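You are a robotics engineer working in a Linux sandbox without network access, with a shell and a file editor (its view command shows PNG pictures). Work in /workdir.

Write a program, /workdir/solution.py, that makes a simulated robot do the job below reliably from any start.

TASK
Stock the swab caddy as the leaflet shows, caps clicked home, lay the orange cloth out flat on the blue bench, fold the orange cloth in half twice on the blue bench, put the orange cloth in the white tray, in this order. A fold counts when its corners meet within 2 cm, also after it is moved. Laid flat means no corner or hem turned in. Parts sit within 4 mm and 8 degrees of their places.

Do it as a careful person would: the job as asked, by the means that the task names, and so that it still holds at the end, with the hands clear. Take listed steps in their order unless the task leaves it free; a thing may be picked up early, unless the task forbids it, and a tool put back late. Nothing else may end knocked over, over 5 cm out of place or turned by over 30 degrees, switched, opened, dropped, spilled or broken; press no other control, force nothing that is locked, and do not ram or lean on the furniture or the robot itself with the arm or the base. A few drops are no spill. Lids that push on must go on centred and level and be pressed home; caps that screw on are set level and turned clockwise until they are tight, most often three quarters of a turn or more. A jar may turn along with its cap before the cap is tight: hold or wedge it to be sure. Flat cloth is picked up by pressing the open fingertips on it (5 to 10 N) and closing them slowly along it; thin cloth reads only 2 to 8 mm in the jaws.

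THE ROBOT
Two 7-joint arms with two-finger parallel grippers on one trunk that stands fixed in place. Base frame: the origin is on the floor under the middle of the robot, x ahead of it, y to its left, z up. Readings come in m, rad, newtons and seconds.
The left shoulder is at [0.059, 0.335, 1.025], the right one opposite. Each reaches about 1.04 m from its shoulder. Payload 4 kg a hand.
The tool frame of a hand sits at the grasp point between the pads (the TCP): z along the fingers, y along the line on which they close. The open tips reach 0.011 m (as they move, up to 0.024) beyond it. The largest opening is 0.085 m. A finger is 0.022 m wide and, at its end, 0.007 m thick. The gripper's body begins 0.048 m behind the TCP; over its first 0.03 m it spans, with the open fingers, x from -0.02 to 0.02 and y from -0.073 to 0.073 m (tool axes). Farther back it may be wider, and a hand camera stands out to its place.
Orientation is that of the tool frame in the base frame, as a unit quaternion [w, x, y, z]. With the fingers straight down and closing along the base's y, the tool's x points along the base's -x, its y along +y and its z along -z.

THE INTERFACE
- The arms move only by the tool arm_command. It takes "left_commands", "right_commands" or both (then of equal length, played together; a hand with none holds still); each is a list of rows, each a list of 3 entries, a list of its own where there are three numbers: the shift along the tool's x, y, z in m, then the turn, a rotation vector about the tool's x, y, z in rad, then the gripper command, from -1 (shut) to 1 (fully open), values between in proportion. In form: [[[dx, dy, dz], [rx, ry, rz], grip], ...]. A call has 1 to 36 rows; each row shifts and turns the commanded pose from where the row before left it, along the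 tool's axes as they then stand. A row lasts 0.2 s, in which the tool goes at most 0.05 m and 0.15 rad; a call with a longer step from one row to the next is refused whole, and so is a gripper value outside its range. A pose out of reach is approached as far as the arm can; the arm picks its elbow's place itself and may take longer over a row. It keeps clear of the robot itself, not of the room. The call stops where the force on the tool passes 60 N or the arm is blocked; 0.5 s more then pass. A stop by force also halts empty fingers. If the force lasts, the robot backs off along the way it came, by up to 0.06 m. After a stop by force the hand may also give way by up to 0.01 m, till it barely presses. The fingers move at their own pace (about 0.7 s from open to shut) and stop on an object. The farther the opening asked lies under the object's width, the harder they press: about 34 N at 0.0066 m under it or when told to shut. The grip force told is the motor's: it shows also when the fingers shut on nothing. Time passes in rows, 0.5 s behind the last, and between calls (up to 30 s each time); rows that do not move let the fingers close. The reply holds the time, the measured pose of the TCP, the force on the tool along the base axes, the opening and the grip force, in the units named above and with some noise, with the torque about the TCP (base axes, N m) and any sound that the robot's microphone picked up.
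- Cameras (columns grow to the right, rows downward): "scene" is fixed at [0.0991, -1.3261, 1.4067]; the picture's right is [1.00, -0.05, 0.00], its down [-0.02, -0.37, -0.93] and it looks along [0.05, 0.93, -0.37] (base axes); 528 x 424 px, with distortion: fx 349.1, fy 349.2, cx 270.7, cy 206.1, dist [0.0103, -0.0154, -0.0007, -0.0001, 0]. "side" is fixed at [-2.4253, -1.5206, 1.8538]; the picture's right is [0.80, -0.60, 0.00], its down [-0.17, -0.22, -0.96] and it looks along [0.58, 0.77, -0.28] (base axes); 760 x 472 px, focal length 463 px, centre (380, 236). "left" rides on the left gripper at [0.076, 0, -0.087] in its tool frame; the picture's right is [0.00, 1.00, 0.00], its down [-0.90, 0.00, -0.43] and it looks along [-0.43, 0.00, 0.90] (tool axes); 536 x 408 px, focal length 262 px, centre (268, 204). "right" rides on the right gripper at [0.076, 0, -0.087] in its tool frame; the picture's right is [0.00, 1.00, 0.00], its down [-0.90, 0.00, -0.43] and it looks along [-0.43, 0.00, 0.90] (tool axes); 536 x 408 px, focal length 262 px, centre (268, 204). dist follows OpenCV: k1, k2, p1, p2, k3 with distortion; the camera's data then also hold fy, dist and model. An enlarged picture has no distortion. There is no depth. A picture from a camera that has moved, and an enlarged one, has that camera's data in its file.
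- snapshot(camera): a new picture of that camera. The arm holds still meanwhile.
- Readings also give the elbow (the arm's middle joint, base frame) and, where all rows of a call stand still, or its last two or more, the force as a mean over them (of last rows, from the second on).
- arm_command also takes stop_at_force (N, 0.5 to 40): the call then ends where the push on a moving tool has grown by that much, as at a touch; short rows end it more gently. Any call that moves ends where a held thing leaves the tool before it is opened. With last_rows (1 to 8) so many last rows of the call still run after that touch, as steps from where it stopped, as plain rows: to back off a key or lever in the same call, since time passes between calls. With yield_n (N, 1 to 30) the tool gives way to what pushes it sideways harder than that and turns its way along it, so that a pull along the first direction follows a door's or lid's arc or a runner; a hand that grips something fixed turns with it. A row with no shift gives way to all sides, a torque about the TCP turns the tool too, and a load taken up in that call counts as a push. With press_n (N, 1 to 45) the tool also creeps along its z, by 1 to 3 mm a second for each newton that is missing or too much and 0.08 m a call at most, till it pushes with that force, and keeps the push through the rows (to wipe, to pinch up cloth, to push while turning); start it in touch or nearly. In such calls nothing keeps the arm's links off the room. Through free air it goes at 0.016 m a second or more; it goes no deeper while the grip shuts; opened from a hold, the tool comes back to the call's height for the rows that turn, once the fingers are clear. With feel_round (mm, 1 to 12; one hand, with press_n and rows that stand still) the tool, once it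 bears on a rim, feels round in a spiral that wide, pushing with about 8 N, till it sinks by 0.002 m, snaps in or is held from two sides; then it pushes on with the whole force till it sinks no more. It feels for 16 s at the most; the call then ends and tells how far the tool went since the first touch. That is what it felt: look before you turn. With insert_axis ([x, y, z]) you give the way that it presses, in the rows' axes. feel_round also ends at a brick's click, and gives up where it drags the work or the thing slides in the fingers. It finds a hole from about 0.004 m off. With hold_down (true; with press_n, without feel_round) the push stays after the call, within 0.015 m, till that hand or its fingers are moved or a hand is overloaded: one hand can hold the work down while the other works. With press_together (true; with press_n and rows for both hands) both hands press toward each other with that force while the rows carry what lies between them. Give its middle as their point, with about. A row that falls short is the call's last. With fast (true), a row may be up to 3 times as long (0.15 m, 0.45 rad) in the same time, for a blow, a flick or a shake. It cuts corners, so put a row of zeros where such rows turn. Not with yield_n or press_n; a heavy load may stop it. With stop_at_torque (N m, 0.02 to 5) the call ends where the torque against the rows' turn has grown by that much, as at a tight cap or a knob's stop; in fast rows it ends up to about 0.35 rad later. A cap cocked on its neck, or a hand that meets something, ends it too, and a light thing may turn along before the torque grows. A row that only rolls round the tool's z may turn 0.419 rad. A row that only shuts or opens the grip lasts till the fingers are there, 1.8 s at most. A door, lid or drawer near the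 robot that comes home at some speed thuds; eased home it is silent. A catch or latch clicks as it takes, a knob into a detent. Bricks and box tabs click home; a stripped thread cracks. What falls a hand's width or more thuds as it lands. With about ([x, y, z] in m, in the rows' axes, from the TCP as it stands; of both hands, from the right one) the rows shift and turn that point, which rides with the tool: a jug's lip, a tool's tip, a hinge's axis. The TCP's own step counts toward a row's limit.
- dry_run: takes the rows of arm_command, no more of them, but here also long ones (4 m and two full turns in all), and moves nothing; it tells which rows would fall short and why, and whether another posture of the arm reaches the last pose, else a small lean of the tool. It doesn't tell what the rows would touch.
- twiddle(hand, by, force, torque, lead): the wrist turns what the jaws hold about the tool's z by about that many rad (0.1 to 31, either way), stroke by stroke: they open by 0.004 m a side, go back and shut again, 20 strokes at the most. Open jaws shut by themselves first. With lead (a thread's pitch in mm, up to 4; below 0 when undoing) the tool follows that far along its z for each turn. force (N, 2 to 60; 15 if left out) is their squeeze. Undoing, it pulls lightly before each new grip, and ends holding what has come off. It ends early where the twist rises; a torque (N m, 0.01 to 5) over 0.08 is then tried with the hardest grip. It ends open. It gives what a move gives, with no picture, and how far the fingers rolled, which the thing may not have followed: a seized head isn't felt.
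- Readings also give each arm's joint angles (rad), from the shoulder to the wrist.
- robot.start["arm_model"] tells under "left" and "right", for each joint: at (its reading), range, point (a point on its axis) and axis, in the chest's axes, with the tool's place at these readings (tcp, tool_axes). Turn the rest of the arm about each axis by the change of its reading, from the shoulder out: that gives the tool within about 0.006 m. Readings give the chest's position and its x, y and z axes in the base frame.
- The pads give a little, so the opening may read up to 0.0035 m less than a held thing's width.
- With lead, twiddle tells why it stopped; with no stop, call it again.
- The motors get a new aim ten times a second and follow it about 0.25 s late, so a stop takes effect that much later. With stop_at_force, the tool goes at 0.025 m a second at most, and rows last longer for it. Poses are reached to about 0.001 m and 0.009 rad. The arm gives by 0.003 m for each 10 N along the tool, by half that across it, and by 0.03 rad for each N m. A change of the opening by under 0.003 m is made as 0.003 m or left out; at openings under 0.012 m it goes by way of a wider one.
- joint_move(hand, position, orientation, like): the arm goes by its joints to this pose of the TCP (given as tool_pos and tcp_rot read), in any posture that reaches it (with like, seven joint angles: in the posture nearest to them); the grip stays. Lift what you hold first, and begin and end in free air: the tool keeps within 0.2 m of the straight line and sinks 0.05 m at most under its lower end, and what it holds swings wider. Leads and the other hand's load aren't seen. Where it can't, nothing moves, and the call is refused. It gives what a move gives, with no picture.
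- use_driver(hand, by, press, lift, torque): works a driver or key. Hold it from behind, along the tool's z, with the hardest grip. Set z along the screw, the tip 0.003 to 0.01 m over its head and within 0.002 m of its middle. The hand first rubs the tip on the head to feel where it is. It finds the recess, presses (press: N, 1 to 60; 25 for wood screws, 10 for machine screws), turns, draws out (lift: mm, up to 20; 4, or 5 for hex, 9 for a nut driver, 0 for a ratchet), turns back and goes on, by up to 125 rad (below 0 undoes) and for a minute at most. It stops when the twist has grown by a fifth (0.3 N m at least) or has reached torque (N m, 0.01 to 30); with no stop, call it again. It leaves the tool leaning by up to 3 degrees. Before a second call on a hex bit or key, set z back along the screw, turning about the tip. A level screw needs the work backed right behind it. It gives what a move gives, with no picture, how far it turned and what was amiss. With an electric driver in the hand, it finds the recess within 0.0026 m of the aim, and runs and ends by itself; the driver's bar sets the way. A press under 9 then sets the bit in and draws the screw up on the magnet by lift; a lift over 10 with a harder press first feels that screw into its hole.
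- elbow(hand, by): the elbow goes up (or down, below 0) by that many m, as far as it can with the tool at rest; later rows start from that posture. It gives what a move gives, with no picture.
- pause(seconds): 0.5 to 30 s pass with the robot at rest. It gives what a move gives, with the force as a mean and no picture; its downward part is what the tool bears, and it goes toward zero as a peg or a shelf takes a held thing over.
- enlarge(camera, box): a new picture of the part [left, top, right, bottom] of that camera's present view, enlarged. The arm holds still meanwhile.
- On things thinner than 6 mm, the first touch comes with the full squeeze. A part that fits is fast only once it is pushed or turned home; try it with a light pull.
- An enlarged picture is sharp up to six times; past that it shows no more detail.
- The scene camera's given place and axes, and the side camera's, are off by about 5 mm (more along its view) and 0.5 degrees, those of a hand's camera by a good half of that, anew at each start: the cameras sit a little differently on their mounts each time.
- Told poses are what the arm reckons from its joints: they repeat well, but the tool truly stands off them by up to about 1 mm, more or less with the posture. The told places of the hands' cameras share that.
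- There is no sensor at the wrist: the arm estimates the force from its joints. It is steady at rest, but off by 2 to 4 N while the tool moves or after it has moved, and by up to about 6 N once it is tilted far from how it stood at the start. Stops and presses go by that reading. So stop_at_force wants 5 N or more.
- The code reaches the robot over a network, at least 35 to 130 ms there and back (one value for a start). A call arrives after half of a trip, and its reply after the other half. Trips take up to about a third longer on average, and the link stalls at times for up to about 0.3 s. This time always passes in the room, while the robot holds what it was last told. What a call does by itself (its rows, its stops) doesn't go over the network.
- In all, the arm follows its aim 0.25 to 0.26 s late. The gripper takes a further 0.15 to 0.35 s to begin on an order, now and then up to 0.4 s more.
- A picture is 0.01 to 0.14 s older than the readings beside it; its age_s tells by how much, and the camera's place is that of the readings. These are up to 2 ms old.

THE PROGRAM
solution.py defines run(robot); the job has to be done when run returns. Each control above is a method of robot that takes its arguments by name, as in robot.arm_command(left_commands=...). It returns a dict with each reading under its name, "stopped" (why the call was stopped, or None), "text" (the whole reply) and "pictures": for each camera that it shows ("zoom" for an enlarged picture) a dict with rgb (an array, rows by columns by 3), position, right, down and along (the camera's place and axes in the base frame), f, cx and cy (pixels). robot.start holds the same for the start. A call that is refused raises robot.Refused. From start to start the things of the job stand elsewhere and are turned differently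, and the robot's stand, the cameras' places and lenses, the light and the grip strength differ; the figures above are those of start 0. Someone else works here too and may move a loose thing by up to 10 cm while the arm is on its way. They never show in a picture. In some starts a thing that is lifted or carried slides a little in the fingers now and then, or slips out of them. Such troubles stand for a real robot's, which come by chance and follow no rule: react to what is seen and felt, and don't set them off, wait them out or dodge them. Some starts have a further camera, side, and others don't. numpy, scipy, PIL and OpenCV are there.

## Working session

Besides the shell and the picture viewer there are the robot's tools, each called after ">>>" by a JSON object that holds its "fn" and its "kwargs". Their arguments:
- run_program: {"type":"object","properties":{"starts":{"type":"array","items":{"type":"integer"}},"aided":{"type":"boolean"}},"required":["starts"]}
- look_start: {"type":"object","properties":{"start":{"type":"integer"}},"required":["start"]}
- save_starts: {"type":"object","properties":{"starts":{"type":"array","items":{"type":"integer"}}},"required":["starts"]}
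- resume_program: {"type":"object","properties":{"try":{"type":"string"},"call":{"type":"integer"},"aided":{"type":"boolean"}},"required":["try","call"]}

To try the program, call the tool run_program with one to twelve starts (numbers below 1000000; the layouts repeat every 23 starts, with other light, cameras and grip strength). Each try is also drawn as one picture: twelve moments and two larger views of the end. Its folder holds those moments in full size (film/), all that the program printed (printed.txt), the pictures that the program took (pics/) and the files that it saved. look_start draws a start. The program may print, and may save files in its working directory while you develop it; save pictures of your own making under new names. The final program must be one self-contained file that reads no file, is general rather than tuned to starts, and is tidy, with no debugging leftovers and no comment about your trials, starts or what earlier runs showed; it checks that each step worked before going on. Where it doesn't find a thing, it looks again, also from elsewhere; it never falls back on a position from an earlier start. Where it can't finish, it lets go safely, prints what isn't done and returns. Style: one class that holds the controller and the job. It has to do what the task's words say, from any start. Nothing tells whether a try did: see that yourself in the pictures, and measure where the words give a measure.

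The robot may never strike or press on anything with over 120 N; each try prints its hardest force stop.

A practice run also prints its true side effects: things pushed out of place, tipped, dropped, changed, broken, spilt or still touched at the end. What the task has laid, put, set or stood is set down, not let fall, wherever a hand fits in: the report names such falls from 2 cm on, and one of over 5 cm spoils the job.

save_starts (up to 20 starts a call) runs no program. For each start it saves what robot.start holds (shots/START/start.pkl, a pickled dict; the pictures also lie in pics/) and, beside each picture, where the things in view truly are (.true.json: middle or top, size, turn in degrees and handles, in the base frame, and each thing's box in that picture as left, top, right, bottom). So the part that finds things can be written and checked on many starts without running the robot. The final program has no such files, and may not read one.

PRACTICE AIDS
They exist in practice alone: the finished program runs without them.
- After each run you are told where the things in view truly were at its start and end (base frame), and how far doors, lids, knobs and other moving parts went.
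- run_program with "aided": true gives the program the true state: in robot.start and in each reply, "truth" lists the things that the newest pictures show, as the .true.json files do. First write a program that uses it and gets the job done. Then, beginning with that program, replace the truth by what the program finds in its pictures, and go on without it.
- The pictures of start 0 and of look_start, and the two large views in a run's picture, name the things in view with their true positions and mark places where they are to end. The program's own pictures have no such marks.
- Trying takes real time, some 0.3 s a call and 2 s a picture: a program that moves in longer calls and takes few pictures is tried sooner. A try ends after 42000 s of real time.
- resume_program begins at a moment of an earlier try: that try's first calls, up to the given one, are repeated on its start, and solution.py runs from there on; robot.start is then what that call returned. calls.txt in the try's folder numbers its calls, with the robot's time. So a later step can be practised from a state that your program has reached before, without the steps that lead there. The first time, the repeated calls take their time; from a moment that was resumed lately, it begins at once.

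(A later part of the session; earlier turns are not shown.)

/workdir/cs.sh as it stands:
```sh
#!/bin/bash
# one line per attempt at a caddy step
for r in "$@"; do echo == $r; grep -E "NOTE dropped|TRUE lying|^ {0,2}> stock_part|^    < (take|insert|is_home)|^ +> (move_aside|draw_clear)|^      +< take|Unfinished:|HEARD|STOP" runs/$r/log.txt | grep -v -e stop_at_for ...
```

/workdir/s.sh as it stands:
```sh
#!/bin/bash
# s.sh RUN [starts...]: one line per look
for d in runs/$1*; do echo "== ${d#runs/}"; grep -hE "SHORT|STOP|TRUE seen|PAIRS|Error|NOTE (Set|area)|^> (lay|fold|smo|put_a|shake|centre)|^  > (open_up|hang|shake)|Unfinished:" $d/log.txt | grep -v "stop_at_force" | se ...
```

>>> {"fn": "run_program", "kwargs": {"starts": [100,101,102,103,104,105,106,107,108,109,110,111], "aided": true}}

```text
start 100: the program ran to its end; ended at 981 s after 622 calls; force stops 0; side effects: none; picture: runs/073_start100/film.png
truly, at the start (base frame, m): alcohol spray middle [0.685, 0.375, 0.799], turned -90.0 degrees; swab tube middle [0.6, 0.375, 0.785], turned -90.0 degrees; inspection torch middle [0.685, 0.25, 0.79], turned -90.0 degrees; die brush middle [0.689, 0.19, 0.754], turned -90.0 degrees; test strip vial middle [0.733, 0.33, 0.776], turned -90.0 degrees; test swab middle [0.6, 0.257, 0.786], turned -90.0 degrees; test swab middle [0.603, 0.204, 0.786], turned -90.0 degrees; orange cloth middle [0.745, -0.082, 0.76], its own corners [[0.823, -0.037, 0.741], [0.801, -0.12, 0.741], [0.777, -0.111, 0.785], [0.708, 0.019, 0.741]], 24% lying open; blue bench top [0.81, 0.05, 0.74], turned -90.0 degrees; white tray top [0.74, -0.351, 0.744], turned -75.0 degrees; cloth tray middle [0.74, -0.351, 0.752], turned -75.0 degrees
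truly, at the end (base frame, m): alcohol spray middle [0.809, 0.357, 0.805], turned -89.0 degrees; inspection torch middle [0.825, 0.213, 0.796], turned -90.0 degrees; die brush middle [0.789, 0.236, 0.804], turned -90.0 degrees; test strip vial middle [0.79, 0.282, 0.782], turned -89.0 degrees; orange cloth middle [0.739, -0.362, 0.749], its own corners [[0.679, -0.441, 0.745], [0.682, -0.44, 0.747], [0.683, -0.437, 0.748], [0.684, -0.439, 0.752]], 26% lying open; blue bench top [0.81, 0.05, 0.74], turned -90.0 degrees; white tray top [0.74, -0.351, 0.744], turned -75.0 degrees; caddy board middle [0.71, 0.288, 0.769], turned -89.0 degrees; cloth tray middle [0.74, -0.351, 0.752], turned -75.0 degrees; swab caddy middle [0.81, 0.289, 0.765], turned -89.0 degrees
truly, parts that move: pink mailer front wall turns from 90 (shut) to 0 (open) degrees: 0 at the start, 0 to 0 on the way, 0 at the end; pink mailer right front ear turns from 90 (shut) to 0 (open) degrees: -0 at the start, -0 to -0 on the way, -0 at the end; pink mailer right outer wall turns from 90 (shut) to 0 (open) degrees: -0 at the start, -0 to -0 on the way, -0 at the end

start 101: the program ran to its end; ended at 999 s after 643 calls; force stops 0; side effects: none; picture: runs/073_start101/film.png
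truly, at the start (base frame, m): alcohol spray middle [0.685, 0.375, 0.799], turned -90.0 degrees; swab tube middle [0.6, 0.375, 0.785], turned -90.0 degrees; swab tube middle [0.6, 0.325, 0.785], turned -90.0 degrees; inspection torch middle [0.685, 0.25, 0.79], turned -90.0 degrees; die brush middle [0.689, 0.19, 0.754], turned -90.0 degrees; test strip vial middle [0.733, 0.33, 0.776], turned -90.0 degrees; spray cap middle [0.685, 0.312, 0.762], turned -90.0 degrees; test swab middle [0.599, 0.258, 0.786], turned -90.0 degrees; test swab middle [0.602, 0.204, 0.786], turned -90.0 degrees; orange cloth middle [0.745, -0.081, 0.76], its own corners [[0.823, -0.037, 0.741], [0.801, -0.12, 0.741], [0.777, -0.111, 0.785], [0.708, 0.019, 0.741]], 24% lying open; blue bench top [0.81, 0.05, 0.74], turned -90.0 degrees; white tray top [0.728, -0.435, 0.744], turned -91.0 degrees; caddy board middle [0.71, 0.29, 0.769], turned -90.0 degrees; swab caddy middle [0.81, 0.29, 0.765], turned -90.0 degrees; cloth tray middle [0.728, -0.435, 0.752], turned -91.0 degrees
truly, at the end (base frame, m): alcohol spray middle [0.807, 0.357, 0.805], turned -90.0 degrees; inspection torch middle [0.824, 0.213, 0.796], turned -89.0 degrees; die brush middle [0.788, 0.236, 0.805], turned -89.0 degrees; test strip vial middle [0.788, 0.281, 0.782], turned -89.0 degrees; spray cap middle [0.807, 0.357, 0.847], turned -90.0 degrees; orange cloth middle [0.717, -0.445, 0.748], its own corners [[0.64, -0.505, 0.745], [0.639, -0.502, 0.747], [0.642, -0.506, 0.747], [0.644, -0.506, 0.751]], 26% lying open; blue bench top [0.81, 0.05, 0.74], turned -90.0 degrees; white tray top [0.728, -0.435, 0.744], turned -91.0 degrees; caddy board middle [0.71, 0.288, 0.769], turned -89.0 degrees; cloth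 tray middle [0.728, -0.435, 0.752], turned -91.0 degrees; swab caddy middle [0.809, 0.289, 0.765], turned -89.0 degrees
truly, parts that move: pink mailer front wall turns from 90 (shut) to 0 (open) degrees: 0 at the start, 0 to 0 on the way, 0 at the end; pink mailer left lid wing turns from 90 (shut) to 0 (open) degrees: 0 at the start, 0 to 0 on the way, 0 at the end; pink mailer lid turns from 90 (shut) to 0 (open) degrees: -0 at the start, -0 to -0 on the way, -0 at the end; pink mailer right front ear turns from 90 (shut) to 0 (open) degrees: -0 at the start, -0 to -0 on the way, -0 at the end; pink mailer right outer wall turns from 90 (shut) to 0 (open) degrees: -0 at the start, -0 to -0 on the way, -0 at the end; pink mailer right lid wing turns from 90 (shut) to 0 (open) degrees: 0 at the start, 0 to 0 on the way, 0 at the end

start 102: the program ran to its end; ended at 1305 s after 740 calls; force stops 0; side effects: none; picture: runs/073_start102/film.png
truly, at the start (base frame, m): alcohol spray middle [0.685, 0.375, 0.799], turned -90.0 degrees; swab tube middle [0.6, 0.375, 0.785], turned -90.0 degrees; swab tube middle [0.6, 0.325, 0.785], turned -90.0 degrees; inspection torch middle [0.685, 0.25, 0.79], turned -90.0 degrees; die brush middle [0.689, 0.19, 0.754], turned -90.0 degrees; test strip vial middle [0.733, 0.33, 0.776], turned -90.0 degrees; spray cap middle [0.685, 0.312, 0.762], turned -90.0 degrees; test swab middle [0.6, 0.257, 0.786], turned -90.0 degrees; test swab middle [0.603, 0.204, 0.786], turned -90.0 degrees; orange cloth middle [0.745, -0.082, 0.76], its own corners [[0.823, -0.037, 0.741], [0.801, -0.12, 0.741], [0.777, -0.111, 0.785], [0.708, 0.019, 0.741]], 24% lying open; blue bench top [0.81, 0.05, 0.74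], turned -90.0 degrees; white tray top [0.675, -0.37, 0.744], turned -81.0 degrees; caddy board middle [0.71, 0.29, 0.769], turned -90.0 degrees; cloth tray middle [0.675, -0.37, 0.752], turned -81.0 degrees; swab caddy middle [0.81, 0.29, 0.765], turned -90.0 degrees
truly, at the end (base frame, m): alcohol spray middle [0.808, 0.354, 0.805], turned -105.0 degrees; swab tube middle [0.823, 0.301, 0.791], turned -91.0 degrees; swab tube middle [0.823, 0.256, 0.791], turned -92.0 degrees; inspection torch middle [0.823, 0.209, 0.796], turned -90.0 degrees; die brush middle [0.787, 0.232, 0.804], turned -90.0 degrees; test strip vial middle [0.788, 0.279, 0.782], turned -90.0 degrees; spray cap middle [0.808, 0.354, 0.847], turned 33.0 degrees; test swab middle [0.823, 0.301, 0.811], turned -91.0 degrees; test swab middle [0.823, 0.256, 0.811], turned -94.0 degrees; orange cloth middle [0.676, -0.377, 0.748], its own corners [[0.604, -0.444, 0.745], [0.607, -0.441, 0.747], [0.61, -0.444, 0.747], [0.612, -0.449, 0.752]], 26% lying open; blue bench top [0.81, 0.05, 0.74], turned -90.0 degrees; white tray top [0.675, -0.37, 0.744], turned -81.0 degrees; cloth tray middle [0.675, -0.37, 0.752], turned -81.0 degrees; caddy board middle [0.709, 0.286, 0.769], turned -90.0 degrees; swab caddy middle [0.809, 0.286, 0.765], turned -90.0 degrees
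truly, parts that move: pink mailer left front ear turns from 90 (shut) to 0 (open) degrees: -0 at the start, -0 to -0 on the way, -0 at the end; pink mailer front wall turns from 90 (shut) to 0 (open) degrees: 0 at the start, 0 to 0 on the way, 0 at the end; pink mailer right front ear turns from 90 (shut) to 0 (open) degrees: -0 at the start, -0 to -0 on the way, -0 at the end

start 103: the program ran to its end; ended at 1097 s after 722 calls; force stops 0; side effects: none; picture: runs/073_start103/film.png
truly, at the start (base frame, m): alcohol spray middle [0.685, 0.375, 0.799], turned -90.0 degrees; swab tube middle [0.6, 0.375, 0.785], turned -90.0 degrees; swab tube middle [0.6, 0.325, 0.785], turned -90.0 degrees; inspection torch middle [0.685, 0.25, 0.79], turned -90.0 degrees; die brush middle [0.689, 0.19, 0.754], turned -90.0 degrees; test strip vial middle [0.733, 0.33, 0.776], turned -90.0 degrees; spray cap middle [0.685, 0.312, 0.762], turned -90.0 degrees; test swab middle [0.6, 0.257, 0.786], turned -90.0 degrees; test swab middle [0.603, 0.204, 0.786], turned -90.0 degrees; orange cloth middle [0.745, -0.082, 0.76], its own corners [[0.823, -0.037, 0.741], [0.801, -0.12, 0.741], [0.777, -0.111, 0.785], [0.708, 0.019, 0.741]], 24% lying open; blue bench top [0.81, 0.05, 0.74], turned -90.0 degrees; white tray top [0.741, -0.379, 0.744], turned -114.0 degrees
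truly, at the end (base frame, m): swab tube middle [0.823, 0.259, 0.791], turned -89.0 degrees; inspection torch middle [0.824, 0.213, 0.796], turned -105.0 degrees; die brush middle [0.788, 0.235, 0.805], turned -89.0 degrees; test strip vial middle [0.788, 0.281, 0.782], turned -89.0 degrees; orange cloth middle [0.74, -0.384, 0.749], its own corners [[0.644, -0.409, 0.745], [0.65, -0.409, 0.747], [0.652, -0.415, 0.749], [0.653, -0.417, 0.754]], 26% lying open; blue bench top [0.81, 0.05, 0.74], turned -90.0 degrees; white tray top [0.741, -0.379, 0.744], turned -114.0 degrees; caddy board middle [0.71, 0.288, 0.769], turned -89.0 degrees; cloth tray middle [0.741, -0.379, 0.752], turned -114.0 degrees; swab caddy middle [0.809, 0.289, 0.765], turned -89.0 degrees
truly, parts that move: sanitiser spray trigger turns from 0 (shut) to 20 (open) degrees: -0 at the start, -0 to -0 on the way, -0 at the end

start 104: the program ran to its end; ended at 1021 s after 755 calls; force stops 0; side effects: none; picture: runs/073_start104/film.png
truly, at the start (base frame, m): alcohol spray middle [0.685, 0.375, 0.799], turned -90.0 degrees; swab tube middle [0.6, 0.375, 0.785], turned -90.0 degrees; swab tube middle [0.6, 0.325, 0.785], turned -90.0 degrees; inspection torch middle [0.685, 0.25, 0.79], turned -90.0 degrees; die brush middle [0.689, 0.19, 0.754], turned -90.0 degrees; test strip vial middle [0.733, 0.33, 0.776], turned -90.0 degrees; spray cap middle [0.685, 0.312, 0.762], turned -90.0 degrees; test swab middle [0.599, 0.258, 0.786], turned -90.0 degrees; test swab middle [0.602, 0.204, 0.786], turned -90.0 degrees; orange cloth middle [0.745, -0.081, 0.76], its own corners [[0.823, -0.037, 0.741], [0.801, -0.12, 0.741], [0.777, -0.111, 0.785], [0.708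, 0.019, 0.741]], 24% lying open; blue bench top [0.81, 0.05, 0.74], turned -90.0 degrees; white tray top [0.697, -0.401, 0.744], turned -66.0 degrees
truly, at the end (base frame, m): alcohol spray middle [0.715, 0.376, 0.799], turned -101.0 degrees; swab tube middle [0.833, 0.281, 0.791], turned 2.0 degrees; swab tube middle [0.522, 0.324, 0.777], turned -96.0 degrees; inspection torch middle [0.691, 0.252, 0.79], turned -101.0 degrees; die brush middle [0.682, 0.193, 0.754], turned -101.0 degrees; test strip vial middle [0.754, 0.322, 0.776], turned -101.0 degrees; spray cap middle [0.703, 0.313, 0.762], turned -101.0 degrees; test swab middle [0.609, 0.277, 0.786], turned -101.0 degrees; test swab middle [0.601, 0.224, 0.786], turned -101.0 degrees; orange cloth middle [0.745, -0.081, 0.76], its own corners [[0.823, -0.037, 0.741], [0.801, -0.12, 0.741], [0.777, -0.111, 0.785], [0.708, 0.019, 0.741]], 24% lying open; blue bench top [0.81, 0.05, 0.74], turned -90.0 degrees; white tray top [0.697, -0.401, 0.744], turned -66.0 degrees; cloth tray middle [0.697, -0.401, 0.752], turned -66.0 degrees; caddy board middle [0.724, 0.287, 0.769], turned -101.0 degrees; swab caddy middle [0.816, 0.268, 0.765], turned -100.0 degrees
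truly, parts that move: pink mailer left inner wall turns from 90 (shut) to 0 (open) degrees: 0 at the start, 0 to 0 on the way, 0 at the end; pink mailer left outer wall turns from 90 (shut) to 0 (open) degrees: -0 at the start, -0 to -0 on the way, -0 at the end; pink mailer front wall turns from 90 (shut) to 0 (open) degrees: 0 at the start, 0 to 0 on the way, 0 at the end; pink mailer back wall turns from 90 (shut) to 0 (open) degrees: -0 at the start, -0 to -0 on the way, -0 at the end
Not done: stock the swab caddy, lay the cloth flat, fold it once, fold it again, put it in the tray (the tube was not found)

start 105: the program ran to its end; ended at 289 s after 213 calls; force stops 0; side effects: none; picture: runs/073_start105/film.png
truly, at the start (base frame, m): alcohol spray middle [0.685, 0.375, 0.799], turned -90.0 degrees; swab tube middle [0.6, 0.375, 0.785], turned -90.0 degrees; swab tube middle [0.6, 0.325, 0.785], turned -90.0 degrees; inspection torch middle [0.685, 0.25, 0.79], turned -90.0 degrees; die brush middle [0.689, 0.19, 0.754], turned -90.0 degrees; test strip vial middle [0.733, 0.33, 0.776], turned -90.0 degrees; test swab middle [0.6, 0.257, 0.786], turned -90.0 degrees; test swab middle [0.603, 0.204, 0.786], turned -90.0 degrees; orange cloth middle [0.745, -0.082, 0.76], its own corners [[0.823, -0.037, 0.741], [0.801, -0.12, 0.741], [0.777, -0.111, 0.785], [0.708, 0.019, 0.741]], 24% lying open; blue bench top [0.81, 0.05, 0.74], turned -90.0 degrees; white tray top [0.664, -0.369, 0.744], turned -94.0 degrees; cloth tray middle [0.664, -0.369, 0.752], turned -94.0 degrees
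truly, at the end (base frame, m): alcohol spray middle [0.686, 0.375, 0.799], turned -90.0 degrees; swab tube middle [0.567, 0.368, 0.765], turned -69.0 degrees; swab tube middle [0.825, 0.306, 0.791], turned -90.0 degrees; inspection torch middle [0.686, 0.25, 0.79], turned -90.0 degrees; die brush middle [0.689, 0.19, 0.754], turned -90.0 degrees; test strip vial middle [0.734, 0.33, 0.776], turned -90.0 degrees; spray cap middle [0.686, 0.312, 0.762], turned -90.0 degrees; test swab middle [0.6, 0.257, 0.786], turned -90.0 degrees; test swab middle [0.603, 0.204, 0.786], turned -90.0 degrees; orange cloth middle [0.745, -0.082, 0.76], its own corners [[0.823, -0.037, 0.741], [0.801, -0.12, 0.741], [0.777, -0.111, 0.785], [0.708, 0.019, 0.741]], 24% lying open; blue bench top [0.81, 0.05, 0.74], turned -90.0 degrees; white tray top [0.664, -0.369, 0.744], turned -94.0 degrees; cloth tray middle [0.664, -0.369, 0.752], turned -94.0 degrees; caddy board middle [0.711, 0.29, 0.769], turned -90.0 degrees; swab caddy middle [0.811, 0.29, 0.765], turned -90.0 degrees
truly, parts that move: pink mailer left inner wall turns from 90 (shut) to 0 (open) degrees: 0 at the start, 0 to 0 on the way, 0 at the end
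Not done: stock the swab caddy, lay the cloth flat, fold it once, fold it again, put it in the tray (the tube was not found)

start 106: the program ran to its end; ended at 1024 s after 624 calls; force stops 0; side effects: none; picture: runs/073_start106/film.png
truly, at the start (base frame, m): alcohol spray middle [0.685, 0.375, 0.799], turned -90.0 degrees; swab tube middle [0.6, 0.375, 0.785], turned -90.0 degrees; swab tube middle [0.6, 0.325, 0.785], turned -90.0 degrees; inspection torch middle [0.685, 0.25, 0.79], turned -90.0 degrees; die brush middle [0.689, 0.19, 0.754], turned -90.0 degrees; test strip vial middle [0.733, 0.33, 0.776], turned -90.0 degrees; spray cap middle [0.685, 0.312, 0.762], turned -90.0 degrees; orange cloth middle [0.745, -0.082, 0.76], its own corners [[0.823, -0.037, 0.741], [0.801, -0.12, 0.741], [0.777, -0.111, 0.785], [0.708, 0.019, 0.741]], 24% lying open; blue bench top [0.81, 0.05, 0.74], turned -90.0 degrees; white tray top [0.718, -0.321, 0.744], turned -79.0 degrees; cloth tray middle [0.718, -0.321, 0.752], turned -79.0 degrees
truly, at the end (base frame, m): alcohol spray middle [0.808, 0.357, 0.805], turned -89.0 degrees; inspection torch middle [0.825, 0.214, 0.796], turned -89.0 degrees; die brush middle [0.788, 0.236, 0.804], turned -89.0 degrees; test strip vial middle [0.789, 0.282, 0.782], turned -91.0 degrees; spray cap middle [0.808, 0.357, 0.847], turned -90.0 degrees; orange cloth middle [0.718, -0.329, 0.751], its own corners [[0.669, -0.402, 0.745], [0.669, -0.402, 0.747], [0.669, -0.404, 0.748], [0.67, -0.405, 0.751]], 22% lying open; blue bench top [0.81, 0.05, 0.74], turned -90.0 degrees; white tray top [0.718, -0.321, 0.744], turned -79.0 degrees; caddy board middle [0.71, 0.288, 0.769], turned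 -89.0 degrees; cloth tray middle [0.718, -0.321, 0.752], turned -79.0 degrees; swab caddy middle [0.81, 0.289, 0.765], turned -89.0 degrees
truly, parts that move: pink mailer front wall turns from 90 (shut) to 0 (open) degrees: 0 at the start, 0 to 0 on the way, 0 at the end; pink mailer right front ear turns from 90 (shut) to 0 (open) degrees: -0 at the start, -0 to -0 on the way, -0 at the end

start 107: the program ran to its end; ended at 1096 s after 688 calls; force stops 0; side effects: none; picture: runs/073_start107/film.png
truly, at the start (base frame, m): alcohol spray middle [0.685, 0.375, 0.799], turned -90.0 degrees; swab tube middle [0.6, 0.375, 0.785], turned -90.0 degrees; swab tube middle [0.6, 0.325, 0.785], turned -90.0 degrees; inspection torch middle [0.685, 0.25, 0.79], turned -90.0 degrees; die brush middle [0.689, 0.19, 0.754], turned -90.0 degrees; test strip vial middle [0.733, 0.33, 0.776], turned -90.0 degrees; spray cap middle [0.685, 0.312, 0.762], turned -90.0 degrees; test swab middle [0.6, 0.257, 0.786], turned -90.0 degrees; test swab middle [0.603, 0.204, 0.786], turned -90.0 degrees; orange cloth middle [0.745, -0.082, 0.76], its own corners [[0.823, -0.037, 0.741], [0.801, -0.12, 0.741], [0.777, -0.111, 0.785], [0.708, 0.019, 0.741]], 24% lying open; blue bench top [0.81, 0.05, 0.74], turned -90.0 degrees; white tray top [0.76, -0.388, 0.744], turned -104.0 degrees
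truly, at the end (base frame, m): alcohol spray middle [0.808, 0.357, 0.805], turned -89.0 degrees; inspection torch middle [0.825, 0.213, 0.796], turned -90.0 degrees; die brush middle [0.789, 0.235, 0.804], turned -89.0 degrees; test strip vial middle [0.789, 0.282, 0.782], turned -90.0 degrees; spray cap middle [0.808, 0.357, 0.847], turned -89.0 degrees; orange cloth middle [0.743, -0.389, 0.749], its own corners [[0.653, -0.427, 0.747], [0.655, -0.426, 0.749], [0.657, -0.425, 0.751], [0.658, -0.425, 0.755]], 25% lying open; blue bench top [0.81, 0.05, 0.74], turned -90.0 degrees; white tray top [0.76, -0.388, 0.744], turned -104.0 degrees; caddy board middle [0.71, 0.287, 0.769], turned -89.0 degrees; cloth tray middle [0.76, -0.388, 0.752], turned -104.0 degrees; swab caddy middle [0.81, 0.289, 0.765], turned -89.0 degrees
truly, parts that move: pink mailer front wall turns from 90 (shut) to 0 (open) degrees: 0 at the start, 0 to 0 on the way, 0 at the end; sanitiser spray trigger turns from 0 (shut) to 20 (open) degrees: -0 at the start, -0 to -0 on the way, -0 at the end

start 108: the program ran to its end; ended at 1112 s after 687 calls; force stops 0; side effects: none; picture: runs/073_start108/film.png
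truly, at the start (base frame, m): alcohol spray middle [0.685, 0.375, 0.799], turned -90.0 degrees; swab tube middle [0.6, 0.375, 0.785], turned -90.0 degrees; inspection torch middle [0.685, 0.25, 0.79], turned -90.0 degrees; die brush middle [0.689, 0.19, 0.754], turned -90.0 degrees; test strip vial middle [0.733, 0.33, 0.776], turned -90.0 degrees; spray cap middle [0.685, 0.312, 0.762], turned -90.0 degrees; test swab middle [0.6, 0.257, 0.786], turned -90.0 degrees; test swab middle [0.603, 0.204, 0.786], turned -90.0 degrees; orange cloth middle [0.745, -0.082, 0.76], its own corners [[0.823, -0.037, 0.741], [0.801, -0.12, 0.741], [0.777, -0.111, 0.785], [0.708, 0.019, 0.741]], 24% lying open; blue bench top [0.81, 0.05, 0.74], turned -90.0 degrees; white tray top [0.704, -0.366, 0.744], turned -114.0 degrees; cloth tray middle [0.704, -0.366, 0.752], turned -114.0 degrees
truly, at the end (base frame, m): alcohol spray middle [0.809, 0.356, 0.805], turned -87.0 degrees; inspection torch middle [0.824, 0.212, 0.796], turned -89.0 degrees; die brush middle [0.788, 0.235, 0.805], turned -90.0 degrees; test strip vial middle [0.788, 0.281, 0.782], turned -91.0 degrees; spray cap middle [0.809, 0.356, 0.847], turned -90.0 degrees; orange cloth middle [0.702, -0.37, 0.751], its own corners [[0.619, -0.41, 0.745], [0.616, -0.408, 0.749], [0.616, -0.406, 0.747], [0.617, -0.407, 0.745]], 25% lying open; blue bench top [0.81, 0.05, 0.74], turned -90.0 degrees; white tray top [0.704, -0.366, 0.744], turned -114.0 degrees; caddy board middle [0.71, 0.287, 0.769], turned -89.0 degrees; cloth tray middle [0.704, -0.366, 0.752], turned -114.0 degrees; swab caddy middle [0.809, 0.288, 0.765], turned -90.0 degrees
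truly, parts that move: pink mailer front wall turns from 90 (shut) to 0 (open) degrees: 0 at the start, 0 to 0 on the way, 0 at the end; pink mailer right front ear turns from 90 (shut) to 0 (open) degrees: -0 at the start, -0 to -0 on the way, -0 at the end

start 109: the program ran to its end; ended at 977 s after 613 calls; force stops 0; side effects: none; picture: runs/073_start109/film.png
truly, at the start (base frame, m): alcohol spray middle [0.685, 0.375, 0.799], turned -90.0 degrees; swab tube middle [0.6, 0.375, 0.785], turned -90.0 degrees; swab tube middle [0.6, 0.325, 0.785], turned -90.0 degrees; inspection torch middle [0.685, 0.25, 0.79], turned -90.0 degrees; die brush middle [0.689, 0.19, 0.754], turned -90.0 degrees; test strip vial middle [0.733, 0.33, 0.776], turned -90.0 degrees; spray cap middle [0.685, 0.312, 0.762], turned -90.0 degrees; test swab middle [0.6, 0.257, 0.786], turned -90.0 degrees; test swab middle [0.603, 0.204, 0.786], turned -90.0 degrees; orange cloth middle [0.745, -0.082, 0.76], its own corners [[0.823, -0.037, 0.741], [0.801, -0.12, 0.741], [0.777, -0.111, 0.785], [0.708, 0.019, 0.741]], 24% lying open; blue bench top [0.81, 0.05, 0.74], turned -90.0 degrees; white tray top [0.69, -0.394, 0.744], turned -116.0 degrees; caddy board middle [0.71, 0.29, 0.769], turned -90.0 degrees; swab caddy middle [0.81, 0.29, 0.765], turned -90.0 degrees
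truly, at the end (base frame, m): alcohol spray middle [0.808, 0.356, 0.805], turned -91.0 degrees; swab tube middle [0.823, 0.304, 0.791], turned -90.0 degrees; swab tube middle [0.823, 0.258, 0.791], turned -92.0 degrees; inspection torch middle [0.824, 0.213, 0.796], turned -89.0 degrees; die brush middle [0.788, 0.235, 0.805], turned -90.0 degrees; test strip vial middle [0.789, 0.281, 0.782], turned -90.0 degrees; spray cap middle [0.808, 0.356, 0.847], turned -90.0 degrees; test swab middle [0.823, 0.304, 0.811], turned -90.0 degrees; test swab middle [0.823, 0.258, 0.811], turned -90.0 degrees; orange cloth middle [0.697, -0.408, 0.748], its own corners [[0.6, -0.434, 0.745], [0.602, -0.431, 0.747], [0.603, -0.433, 0.748], [0.608, -0.438, 0.75]], 27% lying open; blue bench top [0.81, 0.05, 0.74], turned -90.0 degrees; white tray top [0.69, -0.394, 0.744], turned -116.0 degrees; caddy board middle [0.71, 0.287, 0.769], turned -89.0 degrees; cloth tray middle [0.69, -0.394, 0.752], turned -116.0 degrees; swab caddy middle [0.809, 0.288, 0.765], turned -90.0 degrees
truly, parts that move: pink mailer left front ear turns from 90 (shut) to 0 (open) degrees: -0 at the start, -0 to -0 on the way, -0 at the end; pink mailer front wall turns from 90 (shut) to 0 (open) degrees: 0 at the start, 0 to 0 on the way, 0 at the end; pink mailer right front ear turns from 90 (shut) to 0 (open) degrees: -0 at the start, -0 to -0 on the way, -0 at the end

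start 110: the program ran to its end; ended at 1045 s after 653 calls; force stops 0; side effects: none; picture: runs/073_start110/film.png
truly, at the start (base frame, m): alcohol spray middle [0.685, 0.375, 0.799], turned -90.0 degrees; swab tube middle [0.6, 0.375, 0.785], turned -90.0 degrees; swab tube middle [0.6, 0.325, 0.785], turned -90.0 degrees; inspection torch middle [0.685, 0.25, 0.79], turned -90.0 degrees; die brush middle [0.689, 0.19, 0.754], turned -90.0 degrees; test strip vial middle [0.733, 0.33, 0.776], turned -90.0 degrees; spray cap middle [0.685, 0.312, 0.762], turned -90.0 degrees; test swab middle [0.6, 0.257, 0.786], turned -90.0 degrees; test swab middle [0.603, 0.204, 0.786], turned -90.0 degrees; orange cloth middle [0.745, -0.082, 0.76], its own corners [[0.823, -0.037, 0.741], [0.801, -0.12, 0.741], [0.777, -0.111, 0.785], [0.708, 0.019, 0.741]], 24% lying open; blue bench top [0.81, 0.05, 0.74], turned -90.0 degrees; white tray top [0.66, -0.36, 0.744], turned -107.0 degrees; caddy board middle [0.71, 0.29, 0.769], turned -90.0 degrees; swab caddy middle [0.81, 0.29, 0.765], turned -90.0 degrees
truly, at the end (base frame, m): alcohol spray middle [0.811, 0.351, 0.805], turned -91.0 degrees; swab tube middle [0.826, 0.254, 0.791], turned -89.0 degrees; inspection torch middle [0.827, 0.208, 0.796], turned -90.0 degrees; die brush middle [0.79, 0.23, 0.805], turned -89.0 degrees; test strip vial middle [0.79, 0.276, 0.782], turned -89.0 degrees; orange cloth middle [0.661, -0.362, 0.748], its own corners [[0.563, -0.393, 0.745], [0.566, -0.39, 0.747], [0.568, -0.393, 0.748], [0.573, -0.399, 0.751]], 27% lying open; blue bench top [0.81, 0.05, 0.74], turned -90.0 degrees; white tray top [0.66, -0.36, 0.744], turned -107.0 degrees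; cloth tray middle [0.66, -0.36, 0.752], turned -107.0 degrees; caddy board middle [0.714, 0.283, 0.769], turned -90.0 degrees; swab caddy middle [0.812, 0.283, 0.765], turned -89.0 degrees
truly, parts that move: pink mailer left inner wall turns from 90 (shut) to 0 (open) degrees: 0 at the start, 0 to 0 on the way, 0 at the end; pink mailer left outer wall turns from 90 (shut) to 0 (open) degrees: -0 at the start, -0 to -0 on the way, -0 at the end; pink mailer front wall turns from 90 (shut) to 0 (open) degrees: 0 at the start, 0 to 0 on the way, 0 at the end; pink mailer right outer wall turns from 90 (shut) to 0 (open) degrees: -0 at the start, -0 to -0 on the way, -0 at the end

start 111: the program ran to its end; ended at 1022 s after 627 calls; force stops 0; side effects: none; picture: runs/073_start111/film.png
truly, at the start (base frame, m): alcohol spray middle [0.685, 0.375, 0.799], turned -90.0 degrees; swab tube middle [0.6, 0.375, 0.785], turned -90.0 degrees; swab tube middle [0.6, 0.325, 0.785], turned -90.0 degrees; inspection torch middle [0.685, 0.25, 0.79], turned -90.0 degrees; die brush middle [0.689, 0.19, 0.754], turned -90.0 degrees; test strip vial middle [0.733, 0.33, 0.776], turned -90.0 degrees; spray cap middle [0.685, 0.312, 0.762], turned -90.0 degrees; test swab middle [0.6, 0.257, 0.786], turned -90.0 degrees; test swab middle [0.603, 0.204, 0.786], turned -90.0 degrees; orange cloth middle [0.745, -0.082, 0.76], its own corners [[0.823, -0.037, 0.741], [0.801, -0.12, 0.741], [0.777, -0.111, 0.785], [0.708, 0.019, 0.741]], 24% lying open; blue bench top [0.81, 0.05, 0.74], turned -90.0 degrees; white tray top [0.756, -0.354, 0.744], turned -109.0 degrees
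truly, at the end (base frame, m): alcohol spray middle [0.805, 0.358, 0.805], turned -90.0 degrees; swab tube middle [0.821, 0.306, 0.791], turned -88.0 degrees; swab tube middle [0.823, 0.26, 0.791], turned -89.0 degrees; inspection torch middle [0.824, 0.214, 0.796], turned -89.0 degrees; die brush middle [0.788, 0.235, 0.805], turned -88.0 degrees; test strip vial middle [0.787, 0.281, 0.782], turned -89.0 degrees; spray cap middle [0.805, 0.358, 0.847], turned -90.0 degrees; test swab middle [0.821, 0.306, 0.811], turned -90.0 degrees; test swab middle [0.823, 0.26, 0.811], turned -90.0 degrees; orange cloth middle [0.752, -0.355, 0.748], its own corners [[0.654, -0.382, 0.745], [0.656, -0.379, 0.746], [0.658, -0.379, 0.748], [0.66, -0.381, 0.752]], 27% lying open; blue bench top [0.81, 0.05, 0.74], turned -90.0 degrees; white tray top [0.756, -0.354, 0.744], turned -109.0 degrees; caddy board middle [0.71, 0.288, 0.769], turned -89.0 degrees; cloth tray middle [0.756, -0.354, 0.752], turned -109.0 degrees; swab caddy middle [0.808, 0.289, 0.765], turned -88.0 degrees
truly, parts that move: pink mailer left inner wall turns from 90 (shut) to 0 (open) degrees: 0 at the start, 0 to 0 on the way, 0 at the end; pink mailer left outer wall turns from 90 (shut) to 0 (open) degrees: -0 at the start, -0 to -0 on the way, -0 at the end; pink mailer right outer wall turns from 90 (shut) to 0 (open) degrees: -0 at the start, -0 to -0 on the way, -0 at the end; pink mailer back wall turns from 90 (shut) to 0 (open) degrees: -0 at the start, -0 to -0 on the way, -0 at the end; pink mailer lid turns from 90 (shut) to 0 (open) degrees: -0 at the start, -0 to -0 on the way, -0 at the end; sanitiser spray trigger turns from 0 (shut) to 20 (open) degrees: -0 at the start, -0 to -0 on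 the way, -0 at the end
```

```bash
cd /workdir && ./cs.sh 073_start104 073_start105 073_start102 073_start103 073_start110 | cut -c1-400; ./s.sh 073 | cut -c1-200 | head -150
```

```text
== 073_start104

tube: take T | is_home F |
tube: take T |#167 STOP stopped in row 3 (left hand): it sank and bears again, or is |#174 STOP stopped in row 3 (left hand): it sank and bears again, or is |#188 STOP stopped in row 3 (left hand): it sank and bears again, or is |#195 STOP stopped in row 3 (left hand): it sank and bears again, or is |#202 STOP stopped in row 3 (left hand): it sank and bears again, or is |#216 STOP stopped in row 3
tube: take T |#251 STOP stopped in row 3 (left hand): it sank and bears again, or is | is_home T |
tube: take T | is_home F |
tube: take T | is_home F |
tube: take T | is_home F |
tube: draw_clear tube 0.828 0.134 T |
tube: take T | is_home F |
tube:
== 073_start105

tube: take T | is_home F |
tube: take T | is_home T |
tube:
== 073_start102

tube: take T | is_home T |
tube: take T | is_home T |
swab: take T |#115 HEARD snap | is_home T |
swab: take T |#144 HEARD snap | is_home T |
spray: take T | is_home T |
cap: take T |#186 STOP stopped in row 5 (left hand): the held thing the tool; the c | is_home F |
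cap: take T | is_home F |
cap: take T | is_home T | take T |#325 HEARD snap | is_home T |
torch: take T | is_home T |
vial: take T | is_home T |
brush: take T |#400 STOP stopped in row 3 (left hand): it sank and bears again, or is | is_home T | take_hem 0.01598 | take_hem 0.01296 | take_hem 0.01592 | take_hem 0.01639 |
== 073_start103

tube: take T | is_home T |
tube: take T | is_home T |
swab: take T |#116 HEARD snap | is_home T |
swab: take T |#148 HEARD snap | is_home T |
spray: take T | is_home T |
cap: take T |#203 HEARD snap | is_home T |
torch: take T | is_home F |
torch: take T |#335 STOP stopped in row 3 (left hand): it sank and bears again, or is | is_home T |
vial: take T | is_home T |
brush: take T | is_home T | take_hem 0.01597 | take_hem 0.01286 | take_hem 0.01645 | take_hem 0.01414 |
== 073_start110

tube: take T | is_home T |
tube: take T | is_home T |
swab: take T |#117 HEARD snap | is_home T |
swab: take T |#148 HEARD snap | is_home T |
spray: take T | is_home T |
cap: take T |#200 HEARD snap | is_home T |
torch: take T | is_home T |
vial: take T | is_home T |
brush: take T | is_home T | take_hem 0.01733 | take_hem 0.0145 | take_hem 0.01576 | take_hem 0.01342 |
== 073_start100

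0.24 top 58  | [111 159 197 143] gaps [ 1 3 22 22]  | open_up 
0.5 top 42  | [163 222 205 310] gaps [17 2 51 21] 
0.65 top 22  | [251 175 281 324] gaps [ 5 22 17 50] 
0.7 top 28  | [260 283 184 304] gaps [ 4 26 34 4]  | hang
0.73 top 29  | [228 294 190 306] gaps [11 1 3 11] 
0.72 top 28  | [291 193 302 226] gaps [ 1 5 12 9]  | hang
1 top 4  | [297 297 294 296] gaps [3 3 1 1]  | fold  0 | hang
0.52 top 9  | [297 146 298 146] gaps [1 1 1 1]  | fold  1 | #514 SHORT right (row 3: the arm would meet the other arm; short by 0.025 m and 0.017 rad)
0.52 top 6  | [145 298 146 296] gaps [2 1 3 1]  | hang
0.26 top 14  | PAIRS 2/2 1/3 1/6 1/2 2/4 2/5 | [150 150 149 147] gaps [3 2 3 2]  | put_away 
0.26 top 22  | PAIRS 3/4 2/5 5/9 3/3 6/6 2/5 | [148 147 153 151] gaps [3 3 2 4] 
== 073_start101
 | #226 SHORT left h(row 2: joint 4 at its end (1 is at the shoulder); short by 0.004 m and 0.035 rad) | #227 SHORT left h(row 1: joint 4 at its end (1 is at the shoulder); short by 0.004 m and 0.035 
0.24 top 58  | [110 159 196 143] gaps [ 1 4 21 22]  | open_up 
0.5 top 42  | [164 221 195 313] gaps [15 2 41 20] 
0.63 top 22  | [226 178 287 331] gaps [ 3 20 17 52] 
0.68 top 27  | [236 277 191 313] gaps [ 5 28 27 8]  | hang
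0.69 top 29  | [161 299 266 293] gaps [ 6 2 5 57] 
0.7 top 27  | [298 278 275 163] gaps [ 1 11 42 4]  | hang
1 top 4  | [294 299 294 295] gaps [2 3 1 1]  | fold  0 | hang
0.5 top 11  | [298 147 298 148] gaps [3 1 2 3]  | fold  1
0.53 top 10  | [146 297 147 297] gaps [2 1 2 1]  | hang
0.26 top 15  | PAIRS 6/6 1/4 2/6 5/5 1/2 4/6 | [148 150 148 150] gaps [2 2 1 2]  | put_away 
0.26 top 18  | PAIRS 3/4 2/4 4/7 5/5 2/3 6/8 | [148 147 153 150] gaps [3 3 3 2] 
== 073_start102
 | #186 STOP stopped in row 5 (left hand): the held thing left the tool; the comman  | #400 STOP stopped in row 3 (left hand): it sank and bears again, or is held from 
0.24 top 58  | [111 157 197 143] gaps [ 1 3 21 22]  | open_up 
0.5 top 42  | [166 221 198 312] gaps [17 2 50 21] 
0.63 top 22  | [240 194 265 329] gaps [ 4 33 15 37] 
0.67 top 27  | [234 261 206 315] gaps [ 2 26 23 13]  | hang
0.7 top 27  | [153 302 279 301] gaps [ 4 3 9 55] 
0.71 top 24  | [297 289 281 155] gaps [ 1 11 38 4]  | hang
1 top 4  | [294 294 291 298] gaps [5 1 1 1]  | fold  0 | hang
0.52 top 14  | [299 148 296 145] gaps [0 4 4 0]  | fold  1
0.51 top 13  | [145 296 148 299] gaps [2 1 1 2]  | hang
0.27 top 18  | PAIRS 7/7 1/4 1/6 6/6 1/2 7/8 | [148 148 150 151] gaps [2 2 1 3]  | put_away 
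0.26 top 21  | PAIRS 4/5 5/7 9/12 4/4 6/6 9/11 | [153 146 151 152] gaps [7 5 2 3] 
== 073_start103
 | #278 SHORT left h(row 2: joint 4 at its end (1 is at the shoulder); short by 0.005 m and 0.052 rad) | #279 SHORT left h(row 1: joint 4 at its end (1 is at the shoulder); short by 0.005 m and 0.052 
0.24 top 58  | [110 157 194 140] gaps [ 1 4 21 21]  | open_up 
0.51 top 42  | [162 223 201 312] gaps [16 2 50 21] 
0.65 top 22  | [253 174 278 324] gaps [ 6 24 19 43] 
0.7 top 28  | [258 265 195 308] gaps [ 4 25 25 9]  | hang
0.72 top 30  | [226 295 194 303] gaps [ 9 1 2 10] 
0.72 top 30  | [290 197 298 225] gaps [ 1 5 11 8]  | hang
1 top 4  | [296 295 292 296] gaps [3 3 1 0]  | fold  0 | hang
0.51 top 13  | [297 149 299 145] gaps [2 3 3 2]  | fold  1
0.51 top 12  | [144 296 146 298] gaps [2 1 1 1]  | hang
0.27 top 23  | PAIRS 10/10 3/4 2/6 9/9 1/3 11/12 | [148 153 148 147] gaps [2 5 2 3]  | put_away 
0.26 top 22  | PAIRS 6/6 2/5 12/15 6/7 10/11 9/11 | [149 145 150 149] gaps [3 3 2 2] 
== 073_start104
 | #167 STOP stopped in row 3 (left hand): it sank and bears again, or is held from  | #174 STOP stopped in row 3 (left hand): it sank and bears again, or is held from  | #188 STOP stopped in row 3 (l
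== 073_start105
 | #197 SHORT left h(row 4: joint 4 at its end (1 is at the shoulder); short by 0.022 m and 0.07 rad)
== 073_start106

0.24 top 58  | [110 158 192 140] gaps [ 1 4 21 21]  | open_up 
0.51 top 42  | [164 229 203 310] gaps [17 3 55 19] 
0.64 top 22  | [243 202 253 326] gaps [ 4 32 9 32] 
0.68 top 27  | [244 285 178 308] gaps [ 4 31 27 6]  | hang
0.67 top 31  | [213 288 174 309] gaps [16 2 4 17] 
0.66 top 30  | [288 177 305 214] gaps [ 1 6 20 14]  | hang
1 top 4  | [295 296 293 294] gaps [4 4 1 2]  | fold  0 | hang
0.52 top 7  | [296 145 299 147] gaps [2 2 2 1]  | fold  1
0.5 top 7  | [145 296 146 297] gaps [1 3 1 2]  | hang
0.27 top 14  | PAIRS 2/3 2/3 4/6 3/3 2/4 5/6 | [148 147 148 145] gaps [3 2 3 2]  | put_away 
0.22 top 30  | [148 128 151 127] gaps [2 4 3 2] 
== 073_start107
 | #79 STOP stopped in row 7 (left hand): the held thing left the tool; the comman  | #318 STOP stopped in row 5 (left hand): the held thing left the tool; the comman 
0.24 top 58  | [111 159 197 142] gaps [ 1 3 22 22]  | open_up 
0.5 top 42  | [164 224 189 312] gaps [16 2 41 21] 
0.64 top 22  | [246 177 282 328] gaps [ 4 25 18 53] 
0.68 top 27  | [255 292 175 308] gaps [ 4 32 25 7]  | hang
0.66 top 28  | [213 293 178 306] gaps [13 2 4 16] 
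0.66 top 28  | [289 182 301 212] gaps [ 1 6 16 10]  | hang
1 top 4  | [296 295 293 295] gaps [5 1 2 1]  | fold  0 | hang
0.52 top 12  | [297 146 299 147] gaps [2 1 2 3]  | fold  1 | #580 SHORT right (row 4: the arm would meet the other arm; short by 0.014 m and 0.017 rad)
0.51 top 10  | [145 295 146 299] gaps [2 1 2 1]  | hang
0.26 top 15  | PAIRS 3/3 1/3 2/6 2/3 2/4 3/6 | [147 149 150 146] gaps [2 3 4 3]  | put_away 
0.25 top 24  | PAIRS 2/3 1/4 5/10 2/3 4/6 3/7 | [146 143 152 151] gaps [4 1 3 2] 
== 073_start108
 | #274 STOP stopped in row 3 (left hand): it sank and bears again, or is held from 
0.24 top 58  | [112 158 197 142] gaps [ 1 3 21 22]  | open_up 
0.5 top 41  | [162 225 198 312] gaps [16 2 47 22] 
0.63 top 22  | [229 180 285 331] gaps [ 4 21 15 51] 
0.68 top 27  | [237 274 194 313] gaps [ 3 27 24 10]  | hang
0.77 top 24  | [282 299 176 310] gaps [16 1 7 7] 
0.79 top 23  | [261 214 294 294] gaps [ 2 5 2 12] 
0.76 top 22  | [263 218 298 270] gaps [0 5 2 6]  | hang
0.97 top 16  | [295 297 280 296] gaps [5 4 4 1] 
0.97 top 16  | [275 294 293 295] gaps [0 2 4 6]  | hang
1 top 11  | [297 294 284 298] gaps [4 3 1 3]  | fold  0 | hang
0.51 top 7  | [297 146 298 146] gaps [2 1 2 3]  | fold  1
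0.51 top 6  | [146 298 146 297] gaps [2 1 2 2]  | hang
0.26 top 15  | PAIRS 1/4 1/2 2/2 4/4 3/4 3/4 | [149 148 149 147] gaps [2 2 2 2]  | put_away 
0.25 top 29  | [153 133 153 147] gaps [4 3 2 3] 
== 073_start109
 | #273 STOP stopped in row 3 (left hand): it sank and bears again, or is held from 
0.24 top 58  | [112 157 196 141] gaps [ 1 4 22 21]  | open_up 
0.5 top 42  | [166 221 202 312] gaps [18 2 53 20] 
0.63 top 22  | [222 181 289 330] gaps [ 3 19 14 68] 
0.68 top 27  | [240 286 185 310] gaps [ 5 31 26 7]  | hang
0.72 top 25  | [247 292 176 320] gaps [18 1 4 2] 
0.73 top 25  | [287 194 310 245] gaps [ 2 5 3 15]  | hang
1 top 4  | [292 295 294 295] gaps [2 2 2 1]  | fold  0 | hang
0.52 top 11  | [295 147 297 144] gaps [1 1 3 1]  | fold  1
0.53 top 10  | [144 297 146 297] gaps [2 1 2 1]  | hang
0.25 top 14  | PAIRS 4/5 1/3 3/6 4/4 2/3 3/5 | [149 149 149 147] gaps [3 4 3 2]  | put_away 
0.27 top 19  | PAIRS 4/4 7/7 9/10 2/2 3/4 9/10 | [149 148 154 152] gaps [4 3 2 4] 
== 073_start110
 | #225 SHORT left h(row 2: joint 4 at its end (1 is at the shoulder); short by 0.004 m and 0.035 rad) | #226 SHORT left h(row 1: joint 4 at its end (1 is at the shoulder); short by 0.004 m and 0.035 
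0.24 top 58  | [111 158 195 141] gaps [ 1 4 21 22]  | open_up 
0.5 top 42  | [161 221 202 311] gaps [15 3 51 21] 
0.64 top 22  | [225 177 290 332] gaps [ 3 18 16 57] 
0.68 top 27  | [237 270 197 313] gaps [ 4 28 24 9]  | hang
0.69 top 28  | [159 299 273 297] gaps [ 4 2 7 57] 
0.7 top 24  | [294 287 275 160] gaps [ 2 13 35 2]  | hang
1 top 4  | [296 296 292 296] gaps [3 3 1 1]  | fold  0 | hang
0.52 top 14  | [297 149 298 144] gaps [1 3 4 1]  | fold  1
0.52 top 13  | [143 296 148 298] gaps [1 1 2 2]  | hang
0.26 top 18  | PAIRS 6/6 1/4 1/6 4/4 2/3 5/6 | [147 148 149 150] gaps [2 2 1 3]  | put_away 
0.27 top 21  | PAIRS 4/4 8/8 12/13 3/3 5/6 11/11 | [150 149 152 149] gaps [3 4 2 4]  | centre_in_tray 
0.27 top 21  | PAIRS 4/5 8/8 12/13 4/4 5/6 11/12 | [150 150 150 148] gaps [3 3 3 2] 
== 073_start111

0.24 top 58  | [111 158 195 142] gaps [ 0 4 22 21]  | open_up 
0.51 top 42  | [165 220 206 313] gaps [16 2 52 20] 
0.63 top 22  | [220 177 293 331] gaps [ 3 18 16 53] 
0.67 top 26  | [238 292 176 311] gaps [ 5 32 25 6]  | hang
0.68 top 29  | [164 299 261 291] gaps [ 6 2 7 55] 
0.69 top 28  | [299 276 279 163] gaps [ 3 12 44 4]  | hang
1 top 4  | [296 296 293 296] gaps [4 3 3 1]  | fold  0 | hang
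0.51 top 11  | [296 146 298 147] gaps [3 2 1 3]  | fold  1
0.53 top 9  | [146 298 147 296] gaps [2 2 3 0]  | hang
0.27 top 18  | PAIRS 8/8 1/4 5/8 3/3 5/6 3/5 | [150 150 148 148] gaps [3 3 2 3]  | put_away 
0.26 top 18  | PAIRS 4/4 1/4 5/9 2/3 5/6 3/7 | [151 144 151 152] gaps [5 2 2 3]  | centre_in_tray 
0.27 top 17  | PAIRS 4/4 3/5 6/9 2/3 5/6 4/7 | [151 148 151 153] gaps [6 2 3 3] 
```

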